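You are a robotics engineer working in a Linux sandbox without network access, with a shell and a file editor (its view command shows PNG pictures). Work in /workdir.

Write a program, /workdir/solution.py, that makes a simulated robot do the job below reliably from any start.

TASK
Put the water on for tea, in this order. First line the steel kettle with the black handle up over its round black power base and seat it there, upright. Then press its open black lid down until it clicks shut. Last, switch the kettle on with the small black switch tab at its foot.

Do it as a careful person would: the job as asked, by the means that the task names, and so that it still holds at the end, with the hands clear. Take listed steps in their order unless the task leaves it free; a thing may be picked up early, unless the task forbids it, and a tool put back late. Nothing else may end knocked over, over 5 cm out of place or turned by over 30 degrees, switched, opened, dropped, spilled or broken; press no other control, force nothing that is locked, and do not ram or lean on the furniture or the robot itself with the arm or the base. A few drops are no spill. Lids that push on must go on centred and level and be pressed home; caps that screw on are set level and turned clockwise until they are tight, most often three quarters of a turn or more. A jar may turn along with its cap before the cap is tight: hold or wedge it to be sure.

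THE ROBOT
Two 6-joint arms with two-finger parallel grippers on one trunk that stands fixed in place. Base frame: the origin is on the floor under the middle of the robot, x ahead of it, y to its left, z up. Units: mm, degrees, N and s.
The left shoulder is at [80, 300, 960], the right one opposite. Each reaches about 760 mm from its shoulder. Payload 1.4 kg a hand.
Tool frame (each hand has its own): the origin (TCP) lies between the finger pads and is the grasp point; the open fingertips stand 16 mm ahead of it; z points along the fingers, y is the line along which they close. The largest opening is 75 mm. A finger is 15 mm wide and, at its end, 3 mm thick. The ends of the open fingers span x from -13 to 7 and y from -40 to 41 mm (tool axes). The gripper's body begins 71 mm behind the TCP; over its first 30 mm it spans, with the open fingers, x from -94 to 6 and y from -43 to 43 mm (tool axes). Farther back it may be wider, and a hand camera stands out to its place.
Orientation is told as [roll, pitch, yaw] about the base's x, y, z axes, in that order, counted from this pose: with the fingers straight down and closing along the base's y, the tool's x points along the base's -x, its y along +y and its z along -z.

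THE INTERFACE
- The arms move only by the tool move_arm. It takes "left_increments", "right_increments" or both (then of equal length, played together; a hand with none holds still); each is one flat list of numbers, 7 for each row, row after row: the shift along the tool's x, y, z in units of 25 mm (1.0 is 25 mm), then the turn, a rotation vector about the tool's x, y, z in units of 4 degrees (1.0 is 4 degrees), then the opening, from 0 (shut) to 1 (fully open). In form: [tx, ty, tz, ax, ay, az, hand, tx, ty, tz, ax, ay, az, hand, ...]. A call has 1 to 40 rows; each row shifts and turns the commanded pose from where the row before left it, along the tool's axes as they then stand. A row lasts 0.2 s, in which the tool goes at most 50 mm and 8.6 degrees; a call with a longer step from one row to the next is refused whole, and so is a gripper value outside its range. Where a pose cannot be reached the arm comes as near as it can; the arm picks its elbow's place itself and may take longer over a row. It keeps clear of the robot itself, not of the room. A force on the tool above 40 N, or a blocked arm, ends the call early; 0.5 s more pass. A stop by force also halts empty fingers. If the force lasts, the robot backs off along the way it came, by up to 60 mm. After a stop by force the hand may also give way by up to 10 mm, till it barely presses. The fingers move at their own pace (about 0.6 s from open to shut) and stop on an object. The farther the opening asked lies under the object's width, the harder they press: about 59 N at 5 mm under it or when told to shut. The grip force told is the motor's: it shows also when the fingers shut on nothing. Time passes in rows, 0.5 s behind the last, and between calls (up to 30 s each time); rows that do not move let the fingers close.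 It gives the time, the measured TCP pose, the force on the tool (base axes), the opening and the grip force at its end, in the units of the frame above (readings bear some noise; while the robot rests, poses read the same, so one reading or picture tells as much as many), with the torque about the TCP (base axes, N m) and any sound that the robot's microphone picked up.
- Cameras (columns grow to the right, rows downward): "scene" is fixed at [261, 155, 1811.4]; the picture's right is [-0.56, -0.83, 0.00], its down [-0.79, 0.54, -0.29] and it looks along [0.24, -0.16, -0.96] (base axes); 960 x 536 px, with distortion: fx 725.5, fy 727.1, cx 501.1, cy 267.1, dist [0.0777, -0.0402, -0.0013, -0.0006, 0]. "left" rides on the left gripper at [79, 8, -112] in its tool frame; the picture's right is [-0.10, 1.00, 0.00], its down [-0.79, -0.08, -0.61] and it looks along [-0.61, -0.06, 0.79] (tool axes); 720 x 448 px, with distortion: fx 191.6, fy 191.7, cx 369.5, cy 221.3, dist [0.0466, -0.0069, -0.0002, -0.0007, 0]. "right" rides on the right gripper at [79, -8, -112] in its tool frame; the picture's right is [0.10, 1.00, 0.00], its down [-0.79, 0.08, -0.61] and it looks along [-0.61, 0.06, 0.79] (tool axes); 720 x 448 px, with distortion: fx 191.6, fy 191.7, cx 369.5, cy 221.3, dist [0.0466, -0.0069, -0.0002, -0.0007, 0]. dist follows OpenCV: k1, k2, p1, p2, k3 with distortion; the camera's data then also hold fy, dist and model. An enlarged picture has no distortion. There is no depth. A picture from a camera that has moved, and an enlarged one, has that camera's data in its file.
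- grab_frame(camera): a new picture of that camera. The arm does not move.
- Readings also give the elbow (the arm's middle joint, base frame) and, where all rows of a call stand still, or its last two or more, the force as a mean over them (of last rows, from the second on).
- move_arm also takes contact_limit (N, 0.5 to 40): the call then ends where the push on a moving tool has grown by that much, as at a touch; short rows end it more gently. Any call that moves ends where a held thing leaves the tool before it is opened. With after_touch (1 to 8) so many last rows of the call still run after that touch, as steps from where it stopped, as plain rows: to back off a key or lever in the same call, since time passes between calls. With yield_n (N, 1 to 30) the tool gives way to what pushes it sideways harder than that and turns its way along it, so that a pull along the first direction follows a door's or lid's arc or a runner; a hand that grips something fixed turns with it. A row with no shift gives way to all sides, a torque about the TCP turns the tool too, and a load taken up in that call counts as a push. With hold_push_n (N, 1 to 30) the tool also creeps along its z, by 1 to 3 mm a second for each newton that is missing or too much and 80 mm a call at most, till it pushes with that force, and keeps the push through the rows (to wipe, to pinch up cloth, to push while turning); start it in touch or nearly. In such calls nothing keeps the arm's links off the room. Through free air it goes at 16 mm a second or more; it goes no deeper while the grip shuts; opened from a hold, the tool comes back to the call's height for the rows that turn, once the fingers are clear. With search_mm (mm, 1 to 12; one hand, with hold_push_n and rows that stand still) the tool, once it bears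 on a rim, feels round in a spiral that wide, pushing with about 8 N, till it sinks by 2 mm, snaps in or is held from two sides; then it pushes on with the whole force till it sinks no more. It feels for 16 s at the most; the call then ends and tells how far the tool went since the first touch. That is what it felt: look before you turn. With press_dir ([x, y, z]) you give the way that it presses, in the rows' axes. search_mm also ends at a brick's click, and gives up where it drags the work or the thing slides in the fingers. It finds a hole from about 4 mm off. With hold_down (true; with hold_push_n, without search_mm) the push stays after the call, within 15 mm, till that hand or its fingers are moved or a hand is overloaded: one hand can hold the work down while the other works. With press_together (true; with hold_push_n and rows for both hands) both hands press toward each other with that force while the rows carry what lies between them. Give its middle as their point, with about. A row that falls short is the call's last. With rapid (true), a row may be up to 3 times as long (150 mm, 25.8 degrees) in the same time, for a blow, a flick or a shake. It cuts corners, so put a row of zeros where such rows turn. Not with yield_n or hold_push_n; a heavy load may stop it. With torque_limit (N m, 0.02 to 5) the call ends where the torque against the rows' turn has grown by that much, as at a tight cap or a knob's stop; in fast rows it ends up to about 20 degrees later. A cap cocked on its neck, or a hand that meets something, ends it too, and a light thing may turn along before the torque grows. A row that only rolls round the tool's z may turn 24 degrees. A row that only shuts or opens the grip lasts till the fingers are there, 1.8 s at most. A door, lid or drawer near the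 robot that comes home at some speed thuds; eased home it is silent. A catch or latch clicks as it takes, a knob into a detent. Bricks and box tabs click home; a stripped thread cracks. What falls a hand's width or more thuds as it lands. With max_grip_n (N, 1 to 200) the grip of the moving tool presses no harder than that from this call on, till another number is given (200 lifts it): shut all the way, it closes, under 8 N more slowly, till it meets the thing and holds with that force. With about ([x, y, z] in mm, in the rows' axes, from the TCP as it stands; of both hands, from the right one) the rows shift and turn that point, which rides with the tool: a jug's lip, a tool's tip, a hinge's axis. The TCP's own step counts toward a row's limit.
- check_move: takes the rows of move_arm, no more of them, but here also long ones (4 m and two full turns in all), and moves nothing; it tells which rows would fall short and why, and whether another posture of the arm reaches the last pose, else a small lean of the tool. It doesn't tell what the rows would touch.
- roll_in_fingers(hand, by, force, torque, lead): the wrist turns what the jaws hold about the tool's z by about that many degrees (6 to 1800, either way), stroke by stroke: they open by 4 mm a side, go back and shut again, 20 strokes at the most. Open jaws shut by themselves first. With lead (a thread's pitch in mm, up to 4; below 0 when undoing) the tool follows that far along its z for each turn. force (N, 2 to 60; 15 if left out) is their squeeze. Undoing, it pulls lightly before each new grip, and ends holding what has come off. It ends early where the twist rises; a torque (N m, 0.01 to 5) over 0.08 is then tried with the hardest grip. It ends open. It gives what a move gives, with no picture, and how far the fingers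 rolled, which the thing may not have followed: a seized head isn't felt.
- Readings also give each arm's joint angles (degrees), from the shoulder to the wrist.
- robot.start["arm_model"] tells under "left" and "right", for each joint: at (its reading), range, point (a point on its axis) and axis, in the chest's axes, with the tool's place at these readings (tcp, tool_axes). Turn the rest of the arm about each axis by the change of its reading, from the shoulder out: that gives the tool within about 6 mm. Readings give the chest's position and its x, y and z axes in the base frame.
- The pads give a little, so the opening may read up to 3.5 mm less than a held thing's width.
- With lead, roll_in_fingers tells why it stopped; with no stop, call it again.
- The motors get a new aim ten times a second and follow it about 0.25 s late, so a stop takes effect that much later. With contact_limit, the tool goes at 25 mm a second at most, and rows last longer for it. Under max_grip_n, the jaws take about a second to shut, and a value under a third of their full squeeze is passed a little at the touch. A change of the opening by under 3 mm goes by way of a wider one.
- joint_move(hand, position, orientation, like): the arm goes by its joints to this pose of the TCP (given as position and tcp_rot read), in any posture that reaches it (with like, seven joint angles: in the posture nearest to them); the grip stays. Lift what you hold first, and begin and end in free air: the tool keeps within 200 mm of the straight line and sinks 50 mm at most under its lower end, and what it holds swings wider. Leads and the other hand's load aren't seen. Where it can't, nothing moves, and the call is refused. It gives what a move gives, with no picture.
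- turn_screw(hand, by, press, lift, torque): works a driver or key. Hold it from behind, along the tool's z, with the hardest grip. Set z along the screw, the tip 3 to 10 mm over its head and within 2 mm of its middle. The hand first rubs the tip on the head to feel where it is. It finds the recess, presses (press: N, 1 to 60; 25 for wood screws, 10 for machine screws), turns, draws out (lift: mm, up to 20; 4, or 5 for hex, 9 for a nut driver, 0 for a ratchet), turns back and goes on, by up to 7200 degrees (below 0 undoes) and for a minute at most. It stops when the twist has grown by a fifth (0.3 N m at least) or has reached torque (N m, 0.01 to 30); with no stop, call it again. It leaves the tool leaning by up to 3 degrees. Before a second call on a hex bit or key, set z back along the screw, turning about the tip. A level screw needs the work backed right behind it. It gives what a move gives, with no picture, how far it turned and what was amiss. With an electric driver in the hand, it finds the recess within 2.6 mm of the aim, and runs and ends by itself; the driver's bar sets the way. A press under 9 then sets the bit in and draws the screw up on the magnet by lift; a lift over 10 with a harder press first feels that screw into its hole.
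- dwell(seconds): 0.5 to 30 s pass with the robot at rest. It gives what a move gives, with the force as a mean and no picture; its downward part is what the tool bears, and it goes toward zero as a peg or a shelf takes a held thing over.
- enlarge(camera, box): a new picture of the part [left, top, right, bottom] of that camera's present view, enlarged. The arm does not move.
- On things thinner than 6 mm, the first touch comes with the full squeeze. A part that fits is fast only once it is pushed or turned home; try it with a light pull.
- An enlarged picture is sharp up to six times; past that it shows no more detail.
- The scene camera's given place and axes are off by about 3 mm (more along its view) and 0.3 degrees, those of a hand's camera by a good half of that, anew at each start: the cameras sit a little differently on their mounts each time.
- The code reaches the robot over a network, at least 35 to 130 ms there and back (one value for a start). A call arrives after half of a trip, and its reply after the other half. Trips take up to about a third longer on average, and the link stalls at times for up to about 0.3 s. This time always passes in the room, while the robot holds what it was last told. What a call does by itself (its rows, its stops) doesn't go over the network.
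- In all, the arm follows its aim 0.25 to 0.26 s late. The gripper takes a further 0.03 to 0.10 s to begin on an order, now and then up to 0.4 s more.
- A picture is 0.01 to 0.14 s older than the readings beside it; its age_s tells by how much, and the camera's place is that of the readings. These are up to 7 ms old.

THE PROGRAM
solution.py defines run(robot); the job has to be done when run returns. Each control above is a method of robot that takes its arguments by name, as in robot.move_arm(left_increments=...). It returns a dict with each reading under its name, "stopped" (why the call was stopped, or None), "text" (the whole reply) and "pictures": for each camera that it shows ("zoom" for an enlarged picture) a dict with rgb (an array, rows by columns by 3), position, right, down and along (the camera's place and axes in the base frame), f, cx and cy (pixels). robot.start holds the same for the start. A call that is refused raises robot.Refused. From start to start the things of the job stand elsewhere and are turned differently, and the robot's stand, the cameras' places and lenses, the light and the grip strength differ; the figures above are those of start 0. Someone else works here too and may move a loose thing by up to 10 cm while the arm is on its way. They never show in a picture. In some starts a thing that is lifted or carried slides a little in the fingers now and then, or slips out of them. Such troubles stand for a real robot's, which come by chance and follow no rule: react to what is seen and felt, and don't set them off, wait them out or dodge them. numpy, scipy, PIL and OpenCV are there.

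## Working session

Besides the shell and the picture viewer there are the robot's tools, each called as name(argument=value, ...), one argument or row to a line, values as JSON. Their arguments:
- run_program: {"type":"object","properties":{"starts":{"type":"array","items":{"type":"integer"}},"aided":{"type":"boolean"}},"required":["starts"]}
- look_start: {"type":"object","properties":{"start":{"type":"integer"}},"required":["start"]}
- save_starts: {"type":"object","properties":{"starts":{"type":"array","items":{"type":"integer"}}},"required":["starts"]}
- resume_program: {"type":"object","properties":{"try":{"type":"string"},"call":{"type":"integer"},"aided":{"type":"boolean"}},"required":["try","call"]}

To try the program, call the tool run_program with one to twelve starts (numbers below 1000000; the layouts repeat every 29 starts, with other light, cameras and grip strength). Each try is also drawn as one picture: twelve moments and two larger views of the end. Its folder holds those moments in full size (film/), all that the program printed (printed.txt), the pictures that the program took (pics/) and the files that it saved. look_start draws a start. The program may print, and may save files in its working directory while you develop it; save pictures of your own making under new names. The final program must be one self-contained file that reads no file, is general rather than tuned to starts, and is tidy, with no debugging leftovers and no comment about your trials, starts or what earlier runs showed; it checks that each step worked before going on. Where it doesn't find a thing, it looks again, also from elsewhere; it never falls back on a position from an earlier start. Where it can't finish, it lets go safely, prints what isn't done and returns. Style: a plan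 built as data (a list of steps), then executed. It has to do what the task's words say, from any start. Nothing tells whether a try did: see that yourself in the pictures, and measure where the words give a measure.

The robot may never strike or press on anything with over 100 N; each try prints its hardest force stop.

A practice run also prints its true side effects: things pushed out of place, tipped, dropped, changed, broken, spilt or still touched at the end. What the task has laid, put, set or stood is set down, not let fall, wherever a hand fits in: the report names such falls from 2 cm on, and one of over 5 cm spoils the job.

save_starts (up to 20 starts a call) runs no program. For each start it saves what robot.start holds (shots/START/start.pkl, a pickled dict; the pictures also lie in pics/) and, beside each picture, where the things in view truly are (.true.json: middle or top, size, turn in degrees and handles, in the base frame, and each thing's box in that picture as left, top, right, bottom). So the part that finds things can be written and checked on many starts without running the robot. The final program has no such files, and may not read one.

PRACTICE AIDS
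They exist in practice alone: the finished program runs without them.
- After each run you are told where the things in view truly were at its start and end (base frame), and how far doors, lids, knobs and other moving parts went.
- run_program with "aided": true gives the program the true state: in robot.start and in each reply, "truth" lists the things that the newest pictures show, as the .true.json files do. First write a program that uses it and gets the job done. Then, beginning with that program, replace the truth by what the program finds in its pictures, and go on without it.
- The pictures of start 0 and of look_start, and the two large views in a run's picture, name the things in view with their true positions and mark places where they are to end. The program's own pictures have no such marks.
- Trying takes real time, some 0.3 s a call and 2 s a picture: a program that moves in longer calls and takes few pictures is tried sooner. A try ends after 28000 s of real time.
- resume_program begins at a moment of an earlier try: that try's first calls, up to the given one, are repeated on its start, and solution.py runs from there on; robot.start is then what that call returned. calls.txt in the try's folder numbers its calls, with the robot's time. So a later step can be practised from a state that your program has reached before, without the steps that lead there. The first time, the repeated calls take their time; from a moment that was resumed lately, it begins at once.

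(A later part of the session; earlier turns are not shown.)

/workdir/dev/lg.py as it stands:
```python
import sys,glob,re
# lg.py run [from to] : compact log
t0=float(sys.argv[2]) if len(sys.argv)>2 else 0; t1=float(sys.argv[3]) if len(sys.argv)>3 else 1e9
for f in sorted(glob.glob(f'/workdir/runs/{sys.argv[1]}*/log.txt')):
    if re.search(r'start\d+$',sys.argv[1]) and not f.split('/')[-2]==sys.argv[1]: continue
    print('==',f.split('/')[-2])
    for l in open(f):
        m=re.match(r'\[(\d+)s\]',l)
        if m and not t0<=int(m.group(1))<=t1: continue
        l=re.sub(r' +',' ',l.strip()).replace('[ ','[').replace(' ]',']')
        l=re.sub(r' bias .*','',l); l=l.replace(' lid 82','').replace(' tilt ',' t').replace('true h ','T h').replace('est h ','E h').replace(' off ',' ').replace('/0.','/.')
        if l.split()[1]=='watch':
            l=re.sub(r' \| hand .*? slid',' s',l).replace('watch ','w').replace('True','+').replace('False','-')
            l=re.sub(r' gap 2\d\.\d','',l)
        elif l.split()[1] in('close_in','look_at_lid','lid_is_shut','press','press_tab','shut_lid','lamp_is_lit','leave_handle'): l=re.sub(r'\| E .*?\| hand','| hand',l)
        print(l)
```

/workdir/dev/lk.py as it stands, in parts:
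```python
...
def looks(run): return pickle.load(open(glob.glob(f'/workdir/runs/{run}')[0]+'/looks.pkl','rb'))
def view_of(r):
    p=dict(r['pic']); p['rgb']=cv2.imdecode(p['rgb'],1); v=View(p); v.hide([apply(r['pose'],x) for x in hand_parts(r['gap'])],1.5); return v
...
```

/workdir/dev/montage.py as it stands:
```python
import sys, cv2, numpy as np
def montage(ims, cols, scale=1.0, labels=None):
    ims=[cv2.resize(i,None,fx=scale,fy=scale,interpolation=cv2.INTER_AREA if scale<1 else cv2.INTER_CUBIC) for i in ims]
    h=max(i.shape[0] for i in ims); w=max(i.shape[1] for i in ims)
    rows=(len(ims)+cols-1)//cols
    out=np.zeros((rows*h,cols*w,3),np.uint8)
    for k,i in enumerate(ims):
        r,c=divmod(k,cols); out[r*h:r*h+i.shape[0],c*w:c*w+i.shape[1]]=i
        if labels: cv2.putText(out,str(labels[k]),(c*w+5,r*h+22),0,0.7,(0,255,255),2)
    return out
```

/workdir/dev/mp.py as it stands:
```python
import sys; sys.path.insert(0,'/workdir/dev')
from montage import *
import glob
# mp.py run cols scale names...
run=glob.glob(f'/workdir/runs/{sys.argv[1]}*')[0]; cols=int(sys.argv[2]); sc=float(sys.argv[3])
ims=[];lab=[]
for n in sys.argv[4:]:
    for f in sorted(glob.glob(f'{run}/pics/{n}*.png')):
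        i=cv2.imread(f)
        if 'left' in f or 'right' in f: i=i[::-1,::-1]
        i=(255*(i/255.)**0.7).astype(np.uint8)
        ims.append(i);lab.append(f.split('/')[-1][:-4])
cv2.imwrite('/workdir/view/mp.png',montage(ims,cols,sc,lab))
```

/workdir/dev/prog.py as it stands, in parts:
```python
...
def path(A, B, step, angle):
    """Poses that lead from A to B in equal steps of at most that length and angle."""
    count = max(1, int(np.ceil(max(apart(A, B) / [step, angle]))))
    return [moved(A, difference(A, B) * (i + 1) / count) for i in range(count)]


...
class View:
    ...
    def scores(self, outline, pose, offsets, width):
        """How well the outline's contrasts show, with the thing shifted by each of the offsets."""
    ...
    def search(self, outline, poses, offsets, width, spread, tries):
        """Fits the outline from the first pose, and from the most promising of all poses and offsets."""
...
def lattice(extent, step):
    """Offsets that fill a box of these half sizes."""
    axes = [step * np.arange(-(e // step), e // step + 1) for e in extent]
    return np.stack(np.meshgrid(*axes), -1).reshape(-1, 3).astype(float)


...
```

View /workdir/view/mp.png

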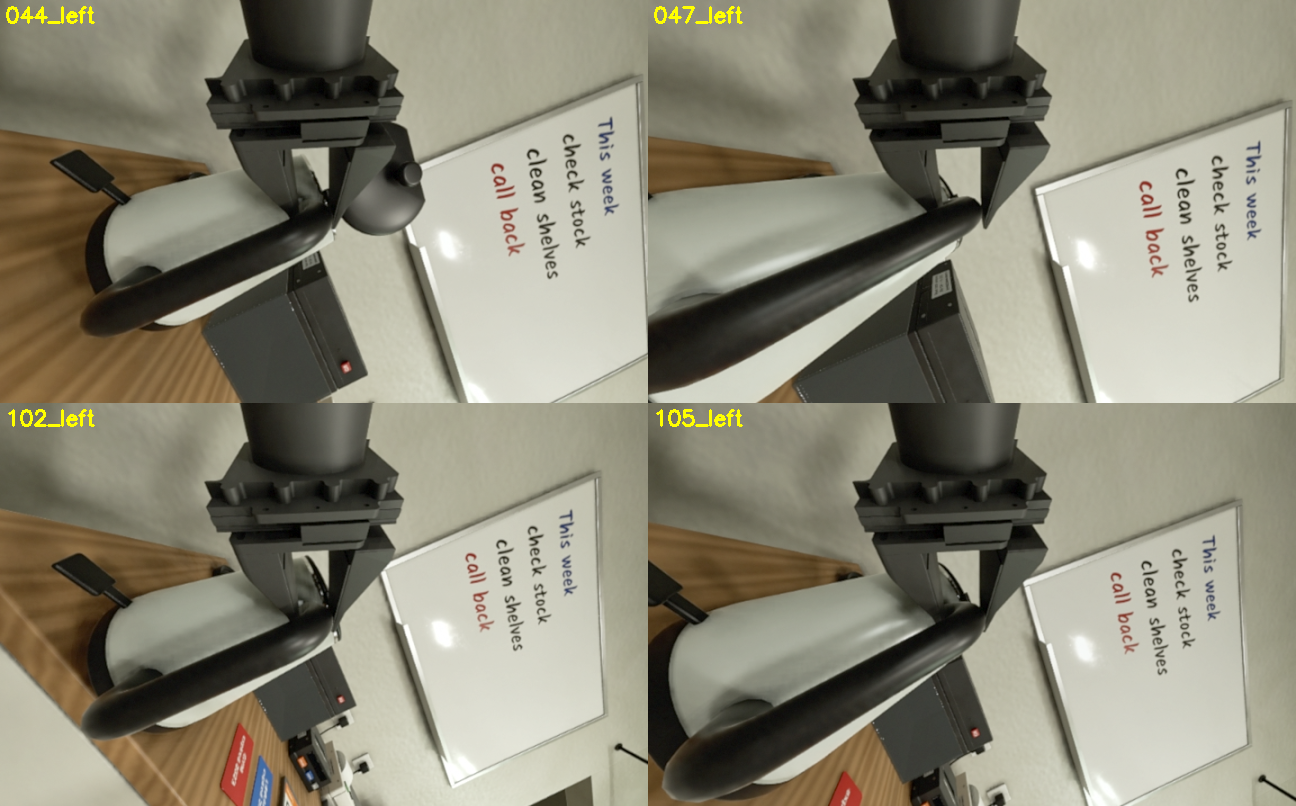

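```bash
cd /workdir; for r in 025 026 027 028; do python3 dev/lg.py ${r}_start8 30 75 | cut -c1-190; done; grep -h -o 'gap [0-9.]*' runs/029_start8/log.txt | tr '\n' ' '; python3 dev/lg.py 029_start8 104 330 | grep -v close_in | cut -c1-150 | head -60
```

```text
== 025_start8
[30s] close_in K96/.96 | T h-0 t0.1 [-146. -214.6] | hand [97.1 -1. 181.6]
[32s] take_handle K88/.97 | T h0 t0.3 [-147.8 -213.3] | E h1 t0.7/.0 [-147.6 -214.5] | hand [92.3 -4.1 179.2] slid [-1.8 1.6 -3.7] gap 26.2
[32s] lift_kettle TROUBLE the arm cannot go there: it found no way there; nothing moved | T h0 t0.3 [-147.8 -213.3] | E h1 t0.7/.0 [-147.6 -214.5] | hand [92.3 -4.1 179.2] slid [-1.8 1.6 -3.
[38s] set_down TROUBLE the arm cannot go there: it found no way there; nothing moved | T h-0 t0.2 [-148.1 -214.1] | E h2 t1.5/.0 [-146.5 -211.2] | hand [91.1 -3.2 179.4] slid [-1.8 1.6 -3.7]
[38s] let_go TROUBLE the arm cannot go there: it found no way there; nothing moved | T h-0 t0.2 [-148.1 -214.1] | E h2 t1.5/.0 [-146.5 -211.2] | hand [91.1 -3.2 179.4] slid [-1.8 1.6 -3.7] g
[38s] is_seated False | T h-0 t0.2 [-148.1 -214.1] | E h2 t1.5/.0 [-146.5 -211.2] | hand [91.1 -3.2 179.4] slid [-1.8 1.6 -3.7] gap 25.9
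[39s] survey K52/.78 B82/.91 | T h0 t0.2 [-221. -219.7] | E h-0 t0.7/.0 [-221.3 -220.7] | hand [143. -73. 182.4] slid [-1.8 1.6 -3.7] gap 25.8
[74s] reply ['heard: thud', 'stopped (left hand): the held thing left the tool; the commanded pose is now the measured one']
[74s] survey TROUBLE stopped (left hand): the held thing left the tool; the commanded pose is now the measured one K70/.48 | T h-611 t112.2 [-482.9 -262.2] lid 2 | E h-0 t0.7/.0 [-221.3 -220
[74s] approach_handle TROUBLE stopped (left hand): the held thing left the tool; the commanded pose is now the measured one | T h-611 t112.2 [-482.9 -262.2] lid 2 | E h-0 t0.7/.0 [-221.3 -22
[74s] reply ['heard: click']
[74s] let_go | T h-681 t95.9 [-388.1 -284.4] lid -0 | E h-0 t0.7/.0 [-221.3 -220.7] | hand [113. -223. 466.2]
[74s] is_seated False | T h-681 t95.9 [-388.1 -284.4] lid -0 | E h-0 t0.7/.0 [-221.3 -220.7] | hand [113. -223. 466.2]
gap 26.6 gap 26.0 gap 26.0 gap 26.0 gap 26.0 gap 26.0 gap 44.4 gap 26.0 gap 25.5 gap 25.5 gap 25.5 gap 35.4 gap 26.5 gap 26.0 gap 26.0 gap 26.0 gap 26.0 gap 26.0 gap 26.0 gap 26.0 gap 26.0 gap 26.0 gap 26.0 gap 26.0 gap 26.0 gap 26.0 gap 26.0 gap 26.4 gap 26.0 gap 26.0 gap 26.0 gap 26.0 gap 26.2 gap 26.2 gap 26.7 gap 26.6 gap 26.6 gap 26.4 gap 25.8 gap 25.8 gap 25.8 gap 25.8 gap 26.2 gap 26.1 gap 26.1 gap 26.1 gap 26.1 == 029_start8
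[104s] wTROUBLE the kettle has slid in the fingers K42/.50 K56/.68 K57/.55 B61/.68 | T h18 t11.9 [-184.9 -232.] lid -0 | E h43 t12.8/.0 [-187.3 -246.2
[117s] set_down | T h-0 t0.2 [-173. -243.8] lid -0 | E h10 t3.5/.0 [-184.7 -257.8] | hand [87.9 -2.9 183.1]
[121s] let_go | T h-0 t0.2 [-173. -243.8] lid -0 | E h10 t3.5/.0 [-184.7 -257.8] | hand [154.7 -69.2 185.4]
[121s] is_seated False | T h-0 t0.2 [-173. -243.8] lid -0 | E h10 t3.5/.0 [-184.7 -257.8] | hand [154.7 -69.2 185.4]
[122s] survey B79/.88 | T h-0 t0.2 [-173. -243.8] lid -0 | E h14 t0.8/.0 [-174.7 -246.2] | hand [154.7 -69.2 185.4]
[124s] survey B83/.92 | T h-0 t0.2 [-173. -243.8] lid -0 | E h19 t1.2/.0 [-175.6 -245.9] | hand [127.3 -97.1 420.8]
[126s] approach_handle | T h-0 t0.2 [-173. -243.8] lid -0 | E h19 t1.2/.0 [-175.6 -245.9] | hand [137.7 -72.7 198.] grasp [0] q [66. 31. 113. -31. 150
[142s] take_handle K80/.79 | T h0 t0.0 [-174.4 -245.3] lid -0 | E h19 t1.2/.0 [-175.6 -245.9] | hand [90.5 -3.1 178.4] slid [-2.1 0.9 -2.1] gap 26.5
[144s] lift_kettle | T h2 t1.4 [-178.2 -248.2] lid -0 | E h31 t1.4/.0 [-175.1 -241.6] | hand [88.3 -2.1 189.5] slid [-2.1 0.9 -2.1] gap 26.0
[144s] w- K79/.80 K61/.85 B63/.70 | T h2 t1.7 [-178.4 -249.2] lid -0 | E h32 t1.0/.0 [-182.1 -251.2] s [-2.8 2.4 -2.2]
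[146s] w- K78/.80 K56/.81 B60/.67 | T h3 t2.0 [-159.3 -216.7] lid -0 | E h37 t0.8/.0 [-162.6 -220.6] s [-2.8 2.9 -2.4]
[148s] w- K75/.77 K59/.83 B60/.67 | T h2 t1.8 [-141.2 -191.7] lid -0 | E h35 t0.5/.0 [-145. -195.2] s [-2.9 2.9 -2.3]
[150s] w- K76/.78 K56/.81 B46/.51 | T h2 t1.7 [-120.3 -161.8] lid -0 | E h35 t0.2/.0 [-124.9 -165.9] s [-2.7 2.6 -2.4]
[151s] w- K77/.79 K51/.72 B37/.53 | T h4 t1.9 [-100.8 -136.5] lid -0 | E h34 t0.2/.0 [-98.9 -126.] s [-2.8 2.2 -2.2]
[153s] w- K76/.78 K52/.72 B43/.61 | T h6 t2.7 [-95.4 -137.9] lid -0 | E h22 t1.3/.0 [-97.1 -139.] s [-2.9 2.5 -2.3]
[155s] w- K75/.77 K52/.88 B33/.49 | T h22 t1.3 [-93. -134.7] lid -0 | E h32 t0.6/.0 [-89.1 -122.5] s [-3. 2.4 -2.2]
[156s] w- K75/.77 K57/.89 B33/.54 | T h30 t0.8 [-77.6 -110.3] lid -0 | E h31 t0.5/.0 [-72.6 -99.1] s [-2.9 2.3 -2.5]
[158s] w- K75/.77 K58/.91 | T h38 t0.1 [-58.5 -81.3] lid -0 | E h35 t0.2/.0 [-53.6 -70.1] s [-2.9 2.4 -2.4]
[160s] w- K74/.73 K60/.80 | T h44 t0.5 [-41. -57.3] lid -0 | E h37 t0.7/.0 [-35.4 -45.5] s [-2.9 2.4 -2.3]
[161s] w+ K78/.78 K67/.76 B24/.92 | T h50 t1.2 [-21.3 -33.9] lid -0 | E h42 t0.7/2.0 [-16.6 -28.9] s [-2.9 2.8 -2.3]
[163s] w+ K72/.77 K83/.79 B26/.59 | T h46 t2.0 [-5.7 -1.7] lid -0 | E h33 t2.7/1.0 [1.1 0.8] s [-3. 2.1 -2.4]
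[164s] w+ K76/.79 K66/.79 B26/.63 | T h38 t2.0 [-8.2 -2.8] lid -0 | E h28 t1.3/1.1 [-2. -0.8] s [-2.9 2.2 -2.2]
[173s] set_down | T h16 t0.1 [-1.9 -0.3] lid -0 | E h2 t1.4/1.1 [-7. 2.1] | hand [87.8 -3.2 179.5]
[175s] leave_handle K85/.84 | T h16 t0.1 [-1.9 -0.3] lid -0 | hand [163.6 -66.2 197.1]
[175s] is_seated False K83/.76 K120/.85 | T h16 t0.1 [-1.9 -0.3] lid -0 | E h6 t0.9/1.1 [2.5 1.9] | hand [168.5 -67.9 196.1]
[177s] survey B44/1.00 | T h16 t0.1 [-1.9 -0.3] lid -0 | E h10 t1.7/1.1 [2. 1.8] | hand [168.5 -67.9 196.1]
[180s] survey B44/1.00 | T h16 t0.1 [-1.9 -0.3] lid -0 | E h13 t2.0/1.1 [1.5 1.2] | hand [172.2 -105.6 395.5]
[181s] approach_handle | T h16 t0.1 [-1.9 -0.3] lid -0 | E h13 t2.0/1.1 [1.5 1.2] | hand [145. -70.4 180.8] grasp [0] q [15. 24. 125. -46. 96. 82.]
[207s] take_handle K60/.74 | T h16 t0.1 [-3.2 -2.8] lid -0 | E h13 t2.0/1.1 [1.5 1.2] | hand [89.9 -4.1 180.] slid [-1.1 0.4 -4.1] gap 26.4
[210s] lift_kettle | T h19 t2.0 [-9.8 -6.2] lid -0 | E h27 t1.6/1.1 [2.7 5.7] | hand [87.7 -4.5 194.] slid [-1.1 0.4 -4.1] gap 26.0
[210s] w+ K61/.73 K54/.53 B25/.86 | T h19 t2.2 [-9.8 -7.5] lid -0 | E h20 t3.3/1.0 [-10.6 -4.9] s [-1.8 2.2 -4.6]
[211s] w+ K62/.74 K53/.62 B27/.79 | T h31 t0.7 [-1.4 -3.8] lid -0 | E h30 t2.2/1.0 [-1.5 -4.2] s [-1.8 2.2 -4.6]
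[213s] w+ K61/.73 K60/.56 B27/.79 | T h34 t1.5 [2.7 -3.9] lid -0 | E h33 t0.5/1.2 [3.7 -2.9] s [-1.8 2.3 -4.7]
[215s] w+ K77/.79 K53/.55 B29/.76 | T h24 t2.3 [-5.8 -5.7] lid -0 | E h25 t4.0/1.1 [-5.1 -4.3] s [-0.7 5.3 -2.4]
[216s] w+ K76/.78 K50/.56 B40/.89 | T h19 t0.4 [-1.4 6.8] lid -0 | E h20 t2.1/2.6 [0.6 6.8] s [-0.8 5.5 -2.4]
[218s] w+ K71/.79 K64/.60 B31/.84 | T h19 t2.4 [-4.8 -4.7] lid -0 | E h20 t4.3/1.1 [-5.6 -4.7] s [-1.4 8. -3.4]
[219s] w- K74/.80 K55/.52 B15/.75 B15/.75 | T h33 t2.9 [4.4 -6.9] lid -0 | E h31 t0.7/1.1 [2.7 -2.7] s [-1.1 8.2 -3.4]
[221s] w+ K72/.79 K65/.61 B24/.77 | T h26 t0.7 [-2.2 -2.9] lid -0 | E h27 t1.0/1.1 [-2.6 -2.6] s [-1.3 8.2 -3.4]
[229s] set_down | T h16 t0.2 [0.7 2.8] lid -0 | E h7 t2.2/1.1 [-4.3 -0.4] | hand [95. -5.9 179.8]
[232s] leave_handle K65/.78 | T h16 t0.2 [0.7 2.8] lid -0 | hand [162.9 -65. 195.5]
[232s] is_seated False K84/.76 K69/.56 | T h16 t0.2 [0.7 2.8] lid -0 | E h7 t2.2/1.1 [-4.3 -0.4] | hand [167.8 -65.8 193.4]
[234s] survey B41/.98 | T h16 t0.2 [0.7 2.8] lid -0 | E h9 t1.2/1.1 [2.5 4.5] | hand [167.8 -65.8 193.4]
[236s] survey B41/.98 | T h16 t0.2 [0.7 2.8] lid -0 | E h10 t1.2/1.1 [2.4 4.4] | hand [159.3 -110.3 401.4]
[238s] approach_handle | T h16 t0.2 [0.7 2.8] lid -0 | E h10 t1.2/1.1 [2.4 4.4] | hand [145.1 -65. 184.] grasp [0] q [23. 27. 119. -42. 115. 86.]
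[269s] take_handle K70/.78 | T h16 t0.2 [1.5 -0.1] lid -0 | E h10 t1.2/1.1 [2.4 4.4] | hand [90.3 -4.7 179.7] slid [-0.8 0.9 -3.3] gap 26.4
[272s] lift_kettle | T h18 t1.4 [-3.2 -2.5] lid -0 | E h23 t1.1/1.1 [3.3 9.1] | hand [87.1 -4.1 192.8] slid [-0.8 0.9 -3.3] gap 25.8
[272s] w+ K64/.76 K59/.69 B28/.80 | T h19 t1.8 [-3.4 -5.] lid -0 | E h18 t3.8/.9 [-3.6 -2.8] s [-1.5 2.3 -3.9]
[273s] w+ K63/.77 K56/.61 B27/.90 | T h19 t1.0 [0.6 -7.4] lid -0 | E h21 t1.2/1.1 [-0.5 -7.4] s [-1.5 2.6 -3.9]
[275s] w+ K63/.76 K54/.59 B28/.78 | T h18 t1.1 [-0.3 -0.] lid -0 | E h19 t1.3/1.0 [-0.8 0.4] s [-1.4 2.6 -4.]
[282s] set_down | T h16 t0.1 [1.5 -0.1] lid -0 | E h9 t1.6/1.0 [-2.9 -1.9] | hand [90.3 -4.7 180.2]
[284s] leave_handle K69/.78 | T h16 t0.1 [1.5 -0.1] lid -0 | hand [165.1 -65. 196.5]
[284s] is_seated False K83/.76 K65/.53 | T h16 t0.1 [1.5 -0.1] lid -0 | E h9 t1.6/1.0 [-2.9 -1.9] | hand [167.7 -64.5 195.]
[286s] survey B42/1.00 | T h16 t0.1 [1.5 -0.1] lid -0 | E h7 t0.7/1.0 [6.3 0.9] | hand [167.7 -64.5 195.]
[289s] survey B43/1.00 | T h16 t0.1 [1.5 -0.1] lid -0 | E h4 t0.8/1.0 [6.8 1.1] | hand [157.2 -105.7 398.5]
[291s] approach_handle | T h16 t0.1 [1.5 -0.1] lid -0 | E h4 t0.8/1.0 [6.8 1.1] | hand [144.6 -64.1 180.6] grasp [0] q [23. 28. 120. -45. 114. 85.]
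[305s] take_handle K62/.74 | T h16 t0.1 [1. -2.1] lid -0 | E h4 t0.8/1.0 [6.8 1.1] | hand [90.9 -5. 180.1] slid [-1.2 0.6 -5.2] gap 26.2
[308s] lift_kettle | T h18 t1.4 [-2.1 -4.9] lid -0 | E h19 t0.5/1.0 [9.2 6.3] | hand [87.7 -3.7 193.5] slid [-1.2 0.6 -5.2] gap 26.1
[308s] w+ K59/.70 K61/.69 B20/.67 | T h19 t2.0 [-3.3 -6.6] lid -0 | E h9 t4.5/.2 [-0.1 -2.5] s [-1.9 2.3 -5.7]
[310s] w+ K60/.71 K59/.68 B18/.60 | T h29 t2.7 [-0.8 -6.2] lid -0 | E h23 t1.4/.2 [1.2 -3.5] s [-1.8 2.6 -5.9]
```

```bash
cd /workdir; cat runs/029_start8/printed.txt | cut -c1-400; awk '$2>37 && $2<50' runs/029_start8/joints.txt | cut -c1-250; cat dev/lib.py | head -60
```

```text
While trying to seat the kettle on its base: the hand does not see the kettle where it was.
While trying to seat the kettle on its base: the kettle has slid in the fingers.
Not done: seat the kettle on its base; press the lid shut; switch the kettle on.
j 38.8 -4.4 54.307 43.896 94.004 -29.517 145.787 94.396 54.206 42.238 92.536 -34.422 147.362 93.931 54.235 43.742 93.956 -29.992 146.05 92.659 0.0 -1.806 -1.23 -4.567 1.535 -0.37 -0.1 0.156 -0.242 -0.3 0.003 -0.146
j 39.6 -8.8 54.235 43.742 93.956 -29.992 146.05 92.659 54.243 40.898 91.413 -38.639 148.743 93.858 54.066 43.53 94.054 -30.136 146.247 92.68 0.0 -3.609 -2.463 -9.138 3.034 -0.723 -0.1 0.156 -0.242 -0.3 0.003 -0.146
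j 40.5 -11.0 54.066 43.53 94.054 -30.136 146.247 92.68 54.327 35.953 88.795 -37.176 149.483 93.705 54.159 42.566 92.957 -26.349 146.469 93.659 0.0 -4.491 -3.084 -11.157 4.147 -0.957 -0.1 0.156 -0.242 -0.3 0.003 -0.146
j 42.1 -11.0 54.159 42.566 92.957 -26.349 146.469 93.659 54.581 33.819 88.339 -35.162 151.166 91.102 54.296 39.457 92.551 -24.3 146.973 91.704 0.0 -4.465 -3.143 -11.138 3.899 -1.04 -0.1 0.156 -0.242 -0.3 0.003 -0.146
j 43.7 -11.0 54.296 39.457 92.551 -24.3 146.973 91.704 49.749 30.256 95.698 -42.322 144.051 88.747 49.819 36.134 98.555 -29.424 141.331 89.358 0.0 -4.498 -3.271 -12.533 3.168 -0.977 0.018 -0.019 -0.321 -0.214 0.03 0.277
j 45.4 -11.0 49.819 36.134 98.555 -29.424 141.331 89.358 45.285 28.047 100.081 -48.088 137.692 86.346 45.426 34.169 102.922 -33.657 135.554 86.807 0.0 -4.55 -3.382 -13.776 2.592 -0.998 0.048 -0.21 -0.297 -0.074 -0.093 0.452
j 47.1 -11.0 45.426 34.169 102.922 -33.657 135.554 86.807 39.862 26.085 103.729 -53.27 129.68 84.214 39.408 31.107 106.388 -39.782 129.024 83.717 0.0 -4.682 -3.608 -15.642 1.355 -0.827 0.029 -0.398 -0.225 -0.143 -0.16 0.625
j 49.6 -11.0 39.408 31.107 106.388 -39.782 129.024 83.717 43.59 28.283 99.86 -49.885 134.696 85.179 43.433 31.662 104.09 -35.673 133.351 84.054 0.0 -4.593 -3.502 -14.529 1.914 -1.007 0.317 0.127 0.008 1.235 -0.319 1.105
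import numpy as np, cv2, pickle, json
from scipy.spatial.transform import Rotation as Rot
from scipy.optimize import least_squares
np.set_printoptions(precision=1, suppress=True, linewidth=160)
DOWN=np.diag([-1.,1,-1]); Z=np.array([0,0,1.])
def rot(v): return Rot.from_rotvec(np.asarray(v,float),degrees=True).as_matrix()
def rotvec(R): return Rot.from_matrix(R).as_rotvec(degrees=True)
def pose(R,p):
    T=np.eye(4);T[:3,:3]=R;T[:3,3]=p;return T
def inv(T): return pose(T[:3,:3].T,-T[:3,:3].T@T[:3,3])
def app(T,p): return np.asarray(p,float)@T[:3,:3].T+T[:3,3]
def read_pose(r,h): return pose(Rot.from_euler('xyz',r[h+'_tcp_rot'],degrees=True).as_matrix()@DOWN,r[h+'_position'])
def aim(heading,dip,roll=0):
    "fingers point along heading, dip degrees under the horizontal"
    return rot([0,0,heading])@rot([0,dip-90,0])@DOWN@rot([0,0,roll])
class Kin:
    def __init__(s,start,h):
        m=start['arm_model'][h]; k=[0,1,3,4,5,6]; s.k=k
        s.at=np.array(m['at'])[k]; s.range=np.array(m['range'])[k]
        c=np.array(start['chest position'])
        s.pt=np.array(m['point'])[k]+c; s.ax=np.array(m['axis'])[k]; s.ax/=np.linalg.norm(s.ax,axis=1)[:,None]
        u,_,v=np.linalg.svd(np.array(m['tool_axes']).T)
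        s.T0=pose(u@v,np.array(m['tcp'])+c)
    def fk(s,q,full=False):
        T=np.eye(4);P=[];A=[]
        for a,p,d in zip(s.ax,s.pt,q-s.at):
            P.append(app(T,p));A.append(T[:3,:3]@a)
            R=cv2.Rodrigues(a*np.radians(d))[0]; T=T@pose(R,p-R@p)
        T=T@s.T0
        return (T,np.array(P),np.array(A)) if full else T
    def ik(s,T,q=None):
        q=s.at.copy() if q is None else q.copy()
        for it in range(80):
            F,P,A=s.fk(q,True)
            e=np.r_[T[:3,3]-F[:3,3],200*cv2.Rodrigues(T[:3,:3]@F[:3,:3].T)[0].ravel()]
            if np.linalg.norm(e)<0.1: break
            J=np.vstack([np.cross(A,F[:3,3]-P).T,200*A.T])
            dq=np.degrees(np.linalg.solve(J.T@J+100*np.eye(6),J.T@e))
            dq*=min(1,20/np.abs(dq).max())
            q=np.clip(q+dq,s.range[:,0],s.range[:,1])
        return q,np.linalg.norm(e)
    def margin(s,q): return np.minimum(q-s.range[:,0],s.range[:,1]-q)
def truth(things):
    T={}
    for t in things: T[t['name']+('_top' if 'top' in t else '')]=t
    return T
def shot_truth(i):
    L=[]
    for c in ['left','right','scene']: L+=json.load(open(f'/workdir/shots/{i}/pics/000_{c}.true.json'))['things']
    return truth(L)
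def kettle_pose(T):
    k=T['kettle']; R=rot([0,0,k['yaw']]); return pose(R,np.array(k['centre'])-R@[31.5,0,98])
def project(pic,P):
    P=np.asarray(P,float); d=P-np.asarray(pic['position'])
    x,y,z=d@np.asarray(pic['right']),d@np.asarray(pic['down']),d@np.asarray(pic['along'])
    x=x/z;y=y/z
    if 'dist' in pic:
        k1,k2,p1,p2,k3=pic['dist']; r=x*x+y*y; g=1+r*(k1+r*(k2+r*k3))
        x,y=x*g+2*p1*x*y+p2*(r+2*x*x),y*g+p1*(r+2*y*y)+2*p2*x*y
    return np.stack([pic['cx']+pic['f']*x,pic['cy']+pic.get('fy',pic['f'])*y],-1)
```

```bash
cd /workdir; cat > dev/t8.py <<'EOF'
from lk import *
from functools import partial
from multiprocessing import Pool
import os
def one(run):
    out=[]
    for r in looks(run):
        if 'found' not in r or 'kettle lid' not in r['T']: continue
        v=view_of(r); true=r['T']['kettle lid']['now']
        f={l:v.search(partial(kettle_outline,lid=l),[r['found']],lattice([5]*3,5),4,[20,20,20,4,4,4],1) for l in (0.,82.)}
        b=max(f.values(),key=lambda f:f.count*f.share)
        sc=v.scores(partial(lid_edges,angle=82.),b.pose,lattice([4]*3,2),4).max()
        out.append((run,r['t'],r['held'],true,f[82.].count,f[82.].share,f[0.].count,f[0.].share,sc))
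    return out
if __name__=='__main__':
    runs=[os.path.basename(p) for p in sorted(glob.glob('/workdir/runs/029_*'))]
    with Pool(os.cpu_count()) as p: R=sum(p.map(one,runs),[])
    pickle.dump(R,open('/tmp/t8.pkl','wb'))
    for held in (0,1):
        for op in (1,0):
            A=np.array([r[4:] for r in R if r[2]==held and (r[3]>40)==op]); ratio=A[:,0]*A[:,1]/(A[:,2]*A[:,3]+1e-9)
            q=lambda x:np.array2string(np.percentile(x,[0,5,50,95,100]),precision=2)
            print('held',held,'open',op,len(A),'ratio',q(ratio),'score',q(A[:,4]),'share open',q(A[:,1]),'share shut',q(A[:,3]))
EOF
nproc; cd dev; OMP_NUM_THREADS=1 OPENBLAS_NUM_THREADS=1 python3 t8.py; python3 - <<'EOF'
import json
for t in json.load(open('/workdir/shots/0/pics/000_scene.true.json'))['things']:
    if 'kettle' in t['name']: print(t)
EOF
```

```text
2
{'name': 'kettle', 'centre': [522.0, -43.0, 858.0], 'size': [219.0, 156.0, 196.0], 'yaw': -135.0, 'tilt': 0, 'foot_top_z': [760.0, 956.0], 'handles': [[455.0, -109.0, 873.0]], 'box': [426, 165, 591, 306]}
{'name': 'kettle base', 'top': [627.0, 175.0, 777.0], 'size': [20.0, 20.0], 'yaw': -145.0}
{'name': 'kettle lid', 'centre': [507.0, -58.0, 1016.0], 'handles': [[491.0, -73.0, 1036.0]], 'moves': 'turns', 'axis': [0.71, -0.71, 0.0], 'pivot': [500.0, -64.0, 959.0], 'now': 81.8, 'shut_open': [0.0, 82.0], 'box': [517, 145, 557, 247]}
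{'name': 'kettle switch', 'centre': [436.0, 9.0, 782.0], 'handles': [[431.0, 10.0, 786.0]], 'moves': 'turns', 'axis': [-0.26, -0.97, 0.0], 'pivot': [474.0, -2.0, 782.0], 'now': 0.0, 'shut_open': [0.0, 14.0], 'box': [504, 298, 527, 333]}
{'name': 'kettle base', 'centre': [627.0, 175.0, 771.0], 'size': [179.0, 179.0, 23.0], 'yaw': -55.0, 'tilt': 0, 'foot_top_z': [760.0, 783.0], 'box': [285, 220, 412, 342]}multiprocessing.pool.RemoteTraceback: 
"""
Traceback (most recent call last):
  File "/workdir/dev/t8.py", line 12, in one
    sc=v.scores(partial(lid_edges,angle=82.),b.pose,lattice([4]*3,2),4).max()
       ~~~~~~~~^^^^^^^^^^^^^^^^^^^^^^^^^^^^^^^^^^^^^^^^^^^^^^^^^^^^^^^^
  File "/workdir/dev/prog.py", line 331, in scores
    shown = self.sample(self.free, inner) * self.sample(self.free, outer)
            ~~~~~~~~~~~^^^^^^^^^^^^^^^^^^
  File "/workdir/dev/prog.py", line 318, in sample
    return cv2.remap(layer, pixels.astype(np.float32), None, cv2.INTER_LINEAR)
           ~~~~~~~~~^^^^^^^^^^^^^^^^^^^^^^^^^^^^^^^^^^^^^^^^^^^^^^^^^^^^^^^^^^
cv2.error: OpenCV(4.12.0) /io/opencv/modules/imgproc/src/imgwarp.cpp:1703: error: (-215:Assertion failed) !_map1.empty() in function 'remap'

"""

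The above exception was the direct cause of the following exception:

Traceback (most recent call last):
  File "/workdir/dev/t8.py", line 17, in <module>
    with Pool(os.cpu_count()) as p: R=sum(p.map(one,runs),[])
                                          ~~~~~^^^^^^^^^^
cv2.error: OpenCV(4.12.0) /io/opencv/modules/imgproc/src/imgwarp.cpp:1703: error: (-215:Assertion failed) !_map1.empty() in function 'remap'
```

```bash
cd /workdir; ls runs/029_start15/pics | grep png | tr '\n' ' '; python3 dev/mp.py 029_start15 2 0.9 061_ 062_ 064_ 065_ 063_
```

```text
000_left.png 000_right.png 000_scene.png 002_scene.png 009_scene.png 013_left.png 018_left.png 021_left.png 025_left.png 027_left.png 029_left.png 034_left.png 035_zoom.png 037_left.png 038_zoom.png 041_left.png 042_zoom.png 044_left.png 045_zoom.png 047_left.png 048_zoom.png 051_left.png 052_zoom.png 054_left.png 055_zoom.png 057_left.png 058_zoom.png 061_left.png 062_zoom.png 064_left.png 065_zoom.png 067_left.png 068_zoom.png 070_left.png 072_zoom.png 074_left.png 075_zoom.png 077_left.png 078_zoom.png 106_scene.png 113_scene.png 119_scene.png 123_left.png 128_left.png 131_left.png 136_left.png 138_left.png 140_left.png 145_left.png 172_scene.png 176_scene.png 180_scene.png 184_scene.png 
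```

```bash
cd /workdir; sed -i 's/sc=v.scores(partial(lid_edges,angle=82.),b.pose,lattice(\[4\]\*3,2),4).max()/sc=v.scores(partial(lid_edges,angle=82.),b.pose,lattice([4]*3,2),4).max() if len(lid_edges(apply(inverse(b.pose),v.eye),82.)) else np.nan/; s/np.percentile/np.nanpercentile/' dev/t8.py; cd dev; OMP_NUM_THREADS=1 OPENBLAS_NUM_THREADS=1 python3 t8.py; cd ..; python3 dev/mp.py 029_start15 2 0.9 061_ 074_ 062_ 075_
```

```text
held 0 open 1 77 ratio [1.02 1.04 1.19 1.29 1.3 ] score [0.12 0.15 0.21 0.26 0.28] share open [0.84 0.88 0.95 1.   1.  ] share shut [0.81 0.87 0.94 0.99 1.  ]
held 0 open 0 95 ratio [0.74 0.79 0.88 1.   1.  ] score [0.   0.   0.02 0.03 0.04] share open [0.67 0.72 0.8  0.95 0.99] share shut [0.73 0.78 0.94 0.98 0.99]
held 1 open 1 113 ratio [1.11 1.15 1.21 1.28 1.36] score [0.13 0.15 0.19 0.21 0.21] share open [0.85 0.87 0.92 0.96 0.98] share shut [0.79 0.86 0.91 0.96 1.  ]
held 1 open 0 30 ratio [0.79 0.8  0.82 0.87 0.9 ] score [0.   0.   0.   0.02 0.03] share open [0.71 0.71 0.77 0.8  0.81] share shut [0.87 0.89 0.94 0.97 0.97]
```

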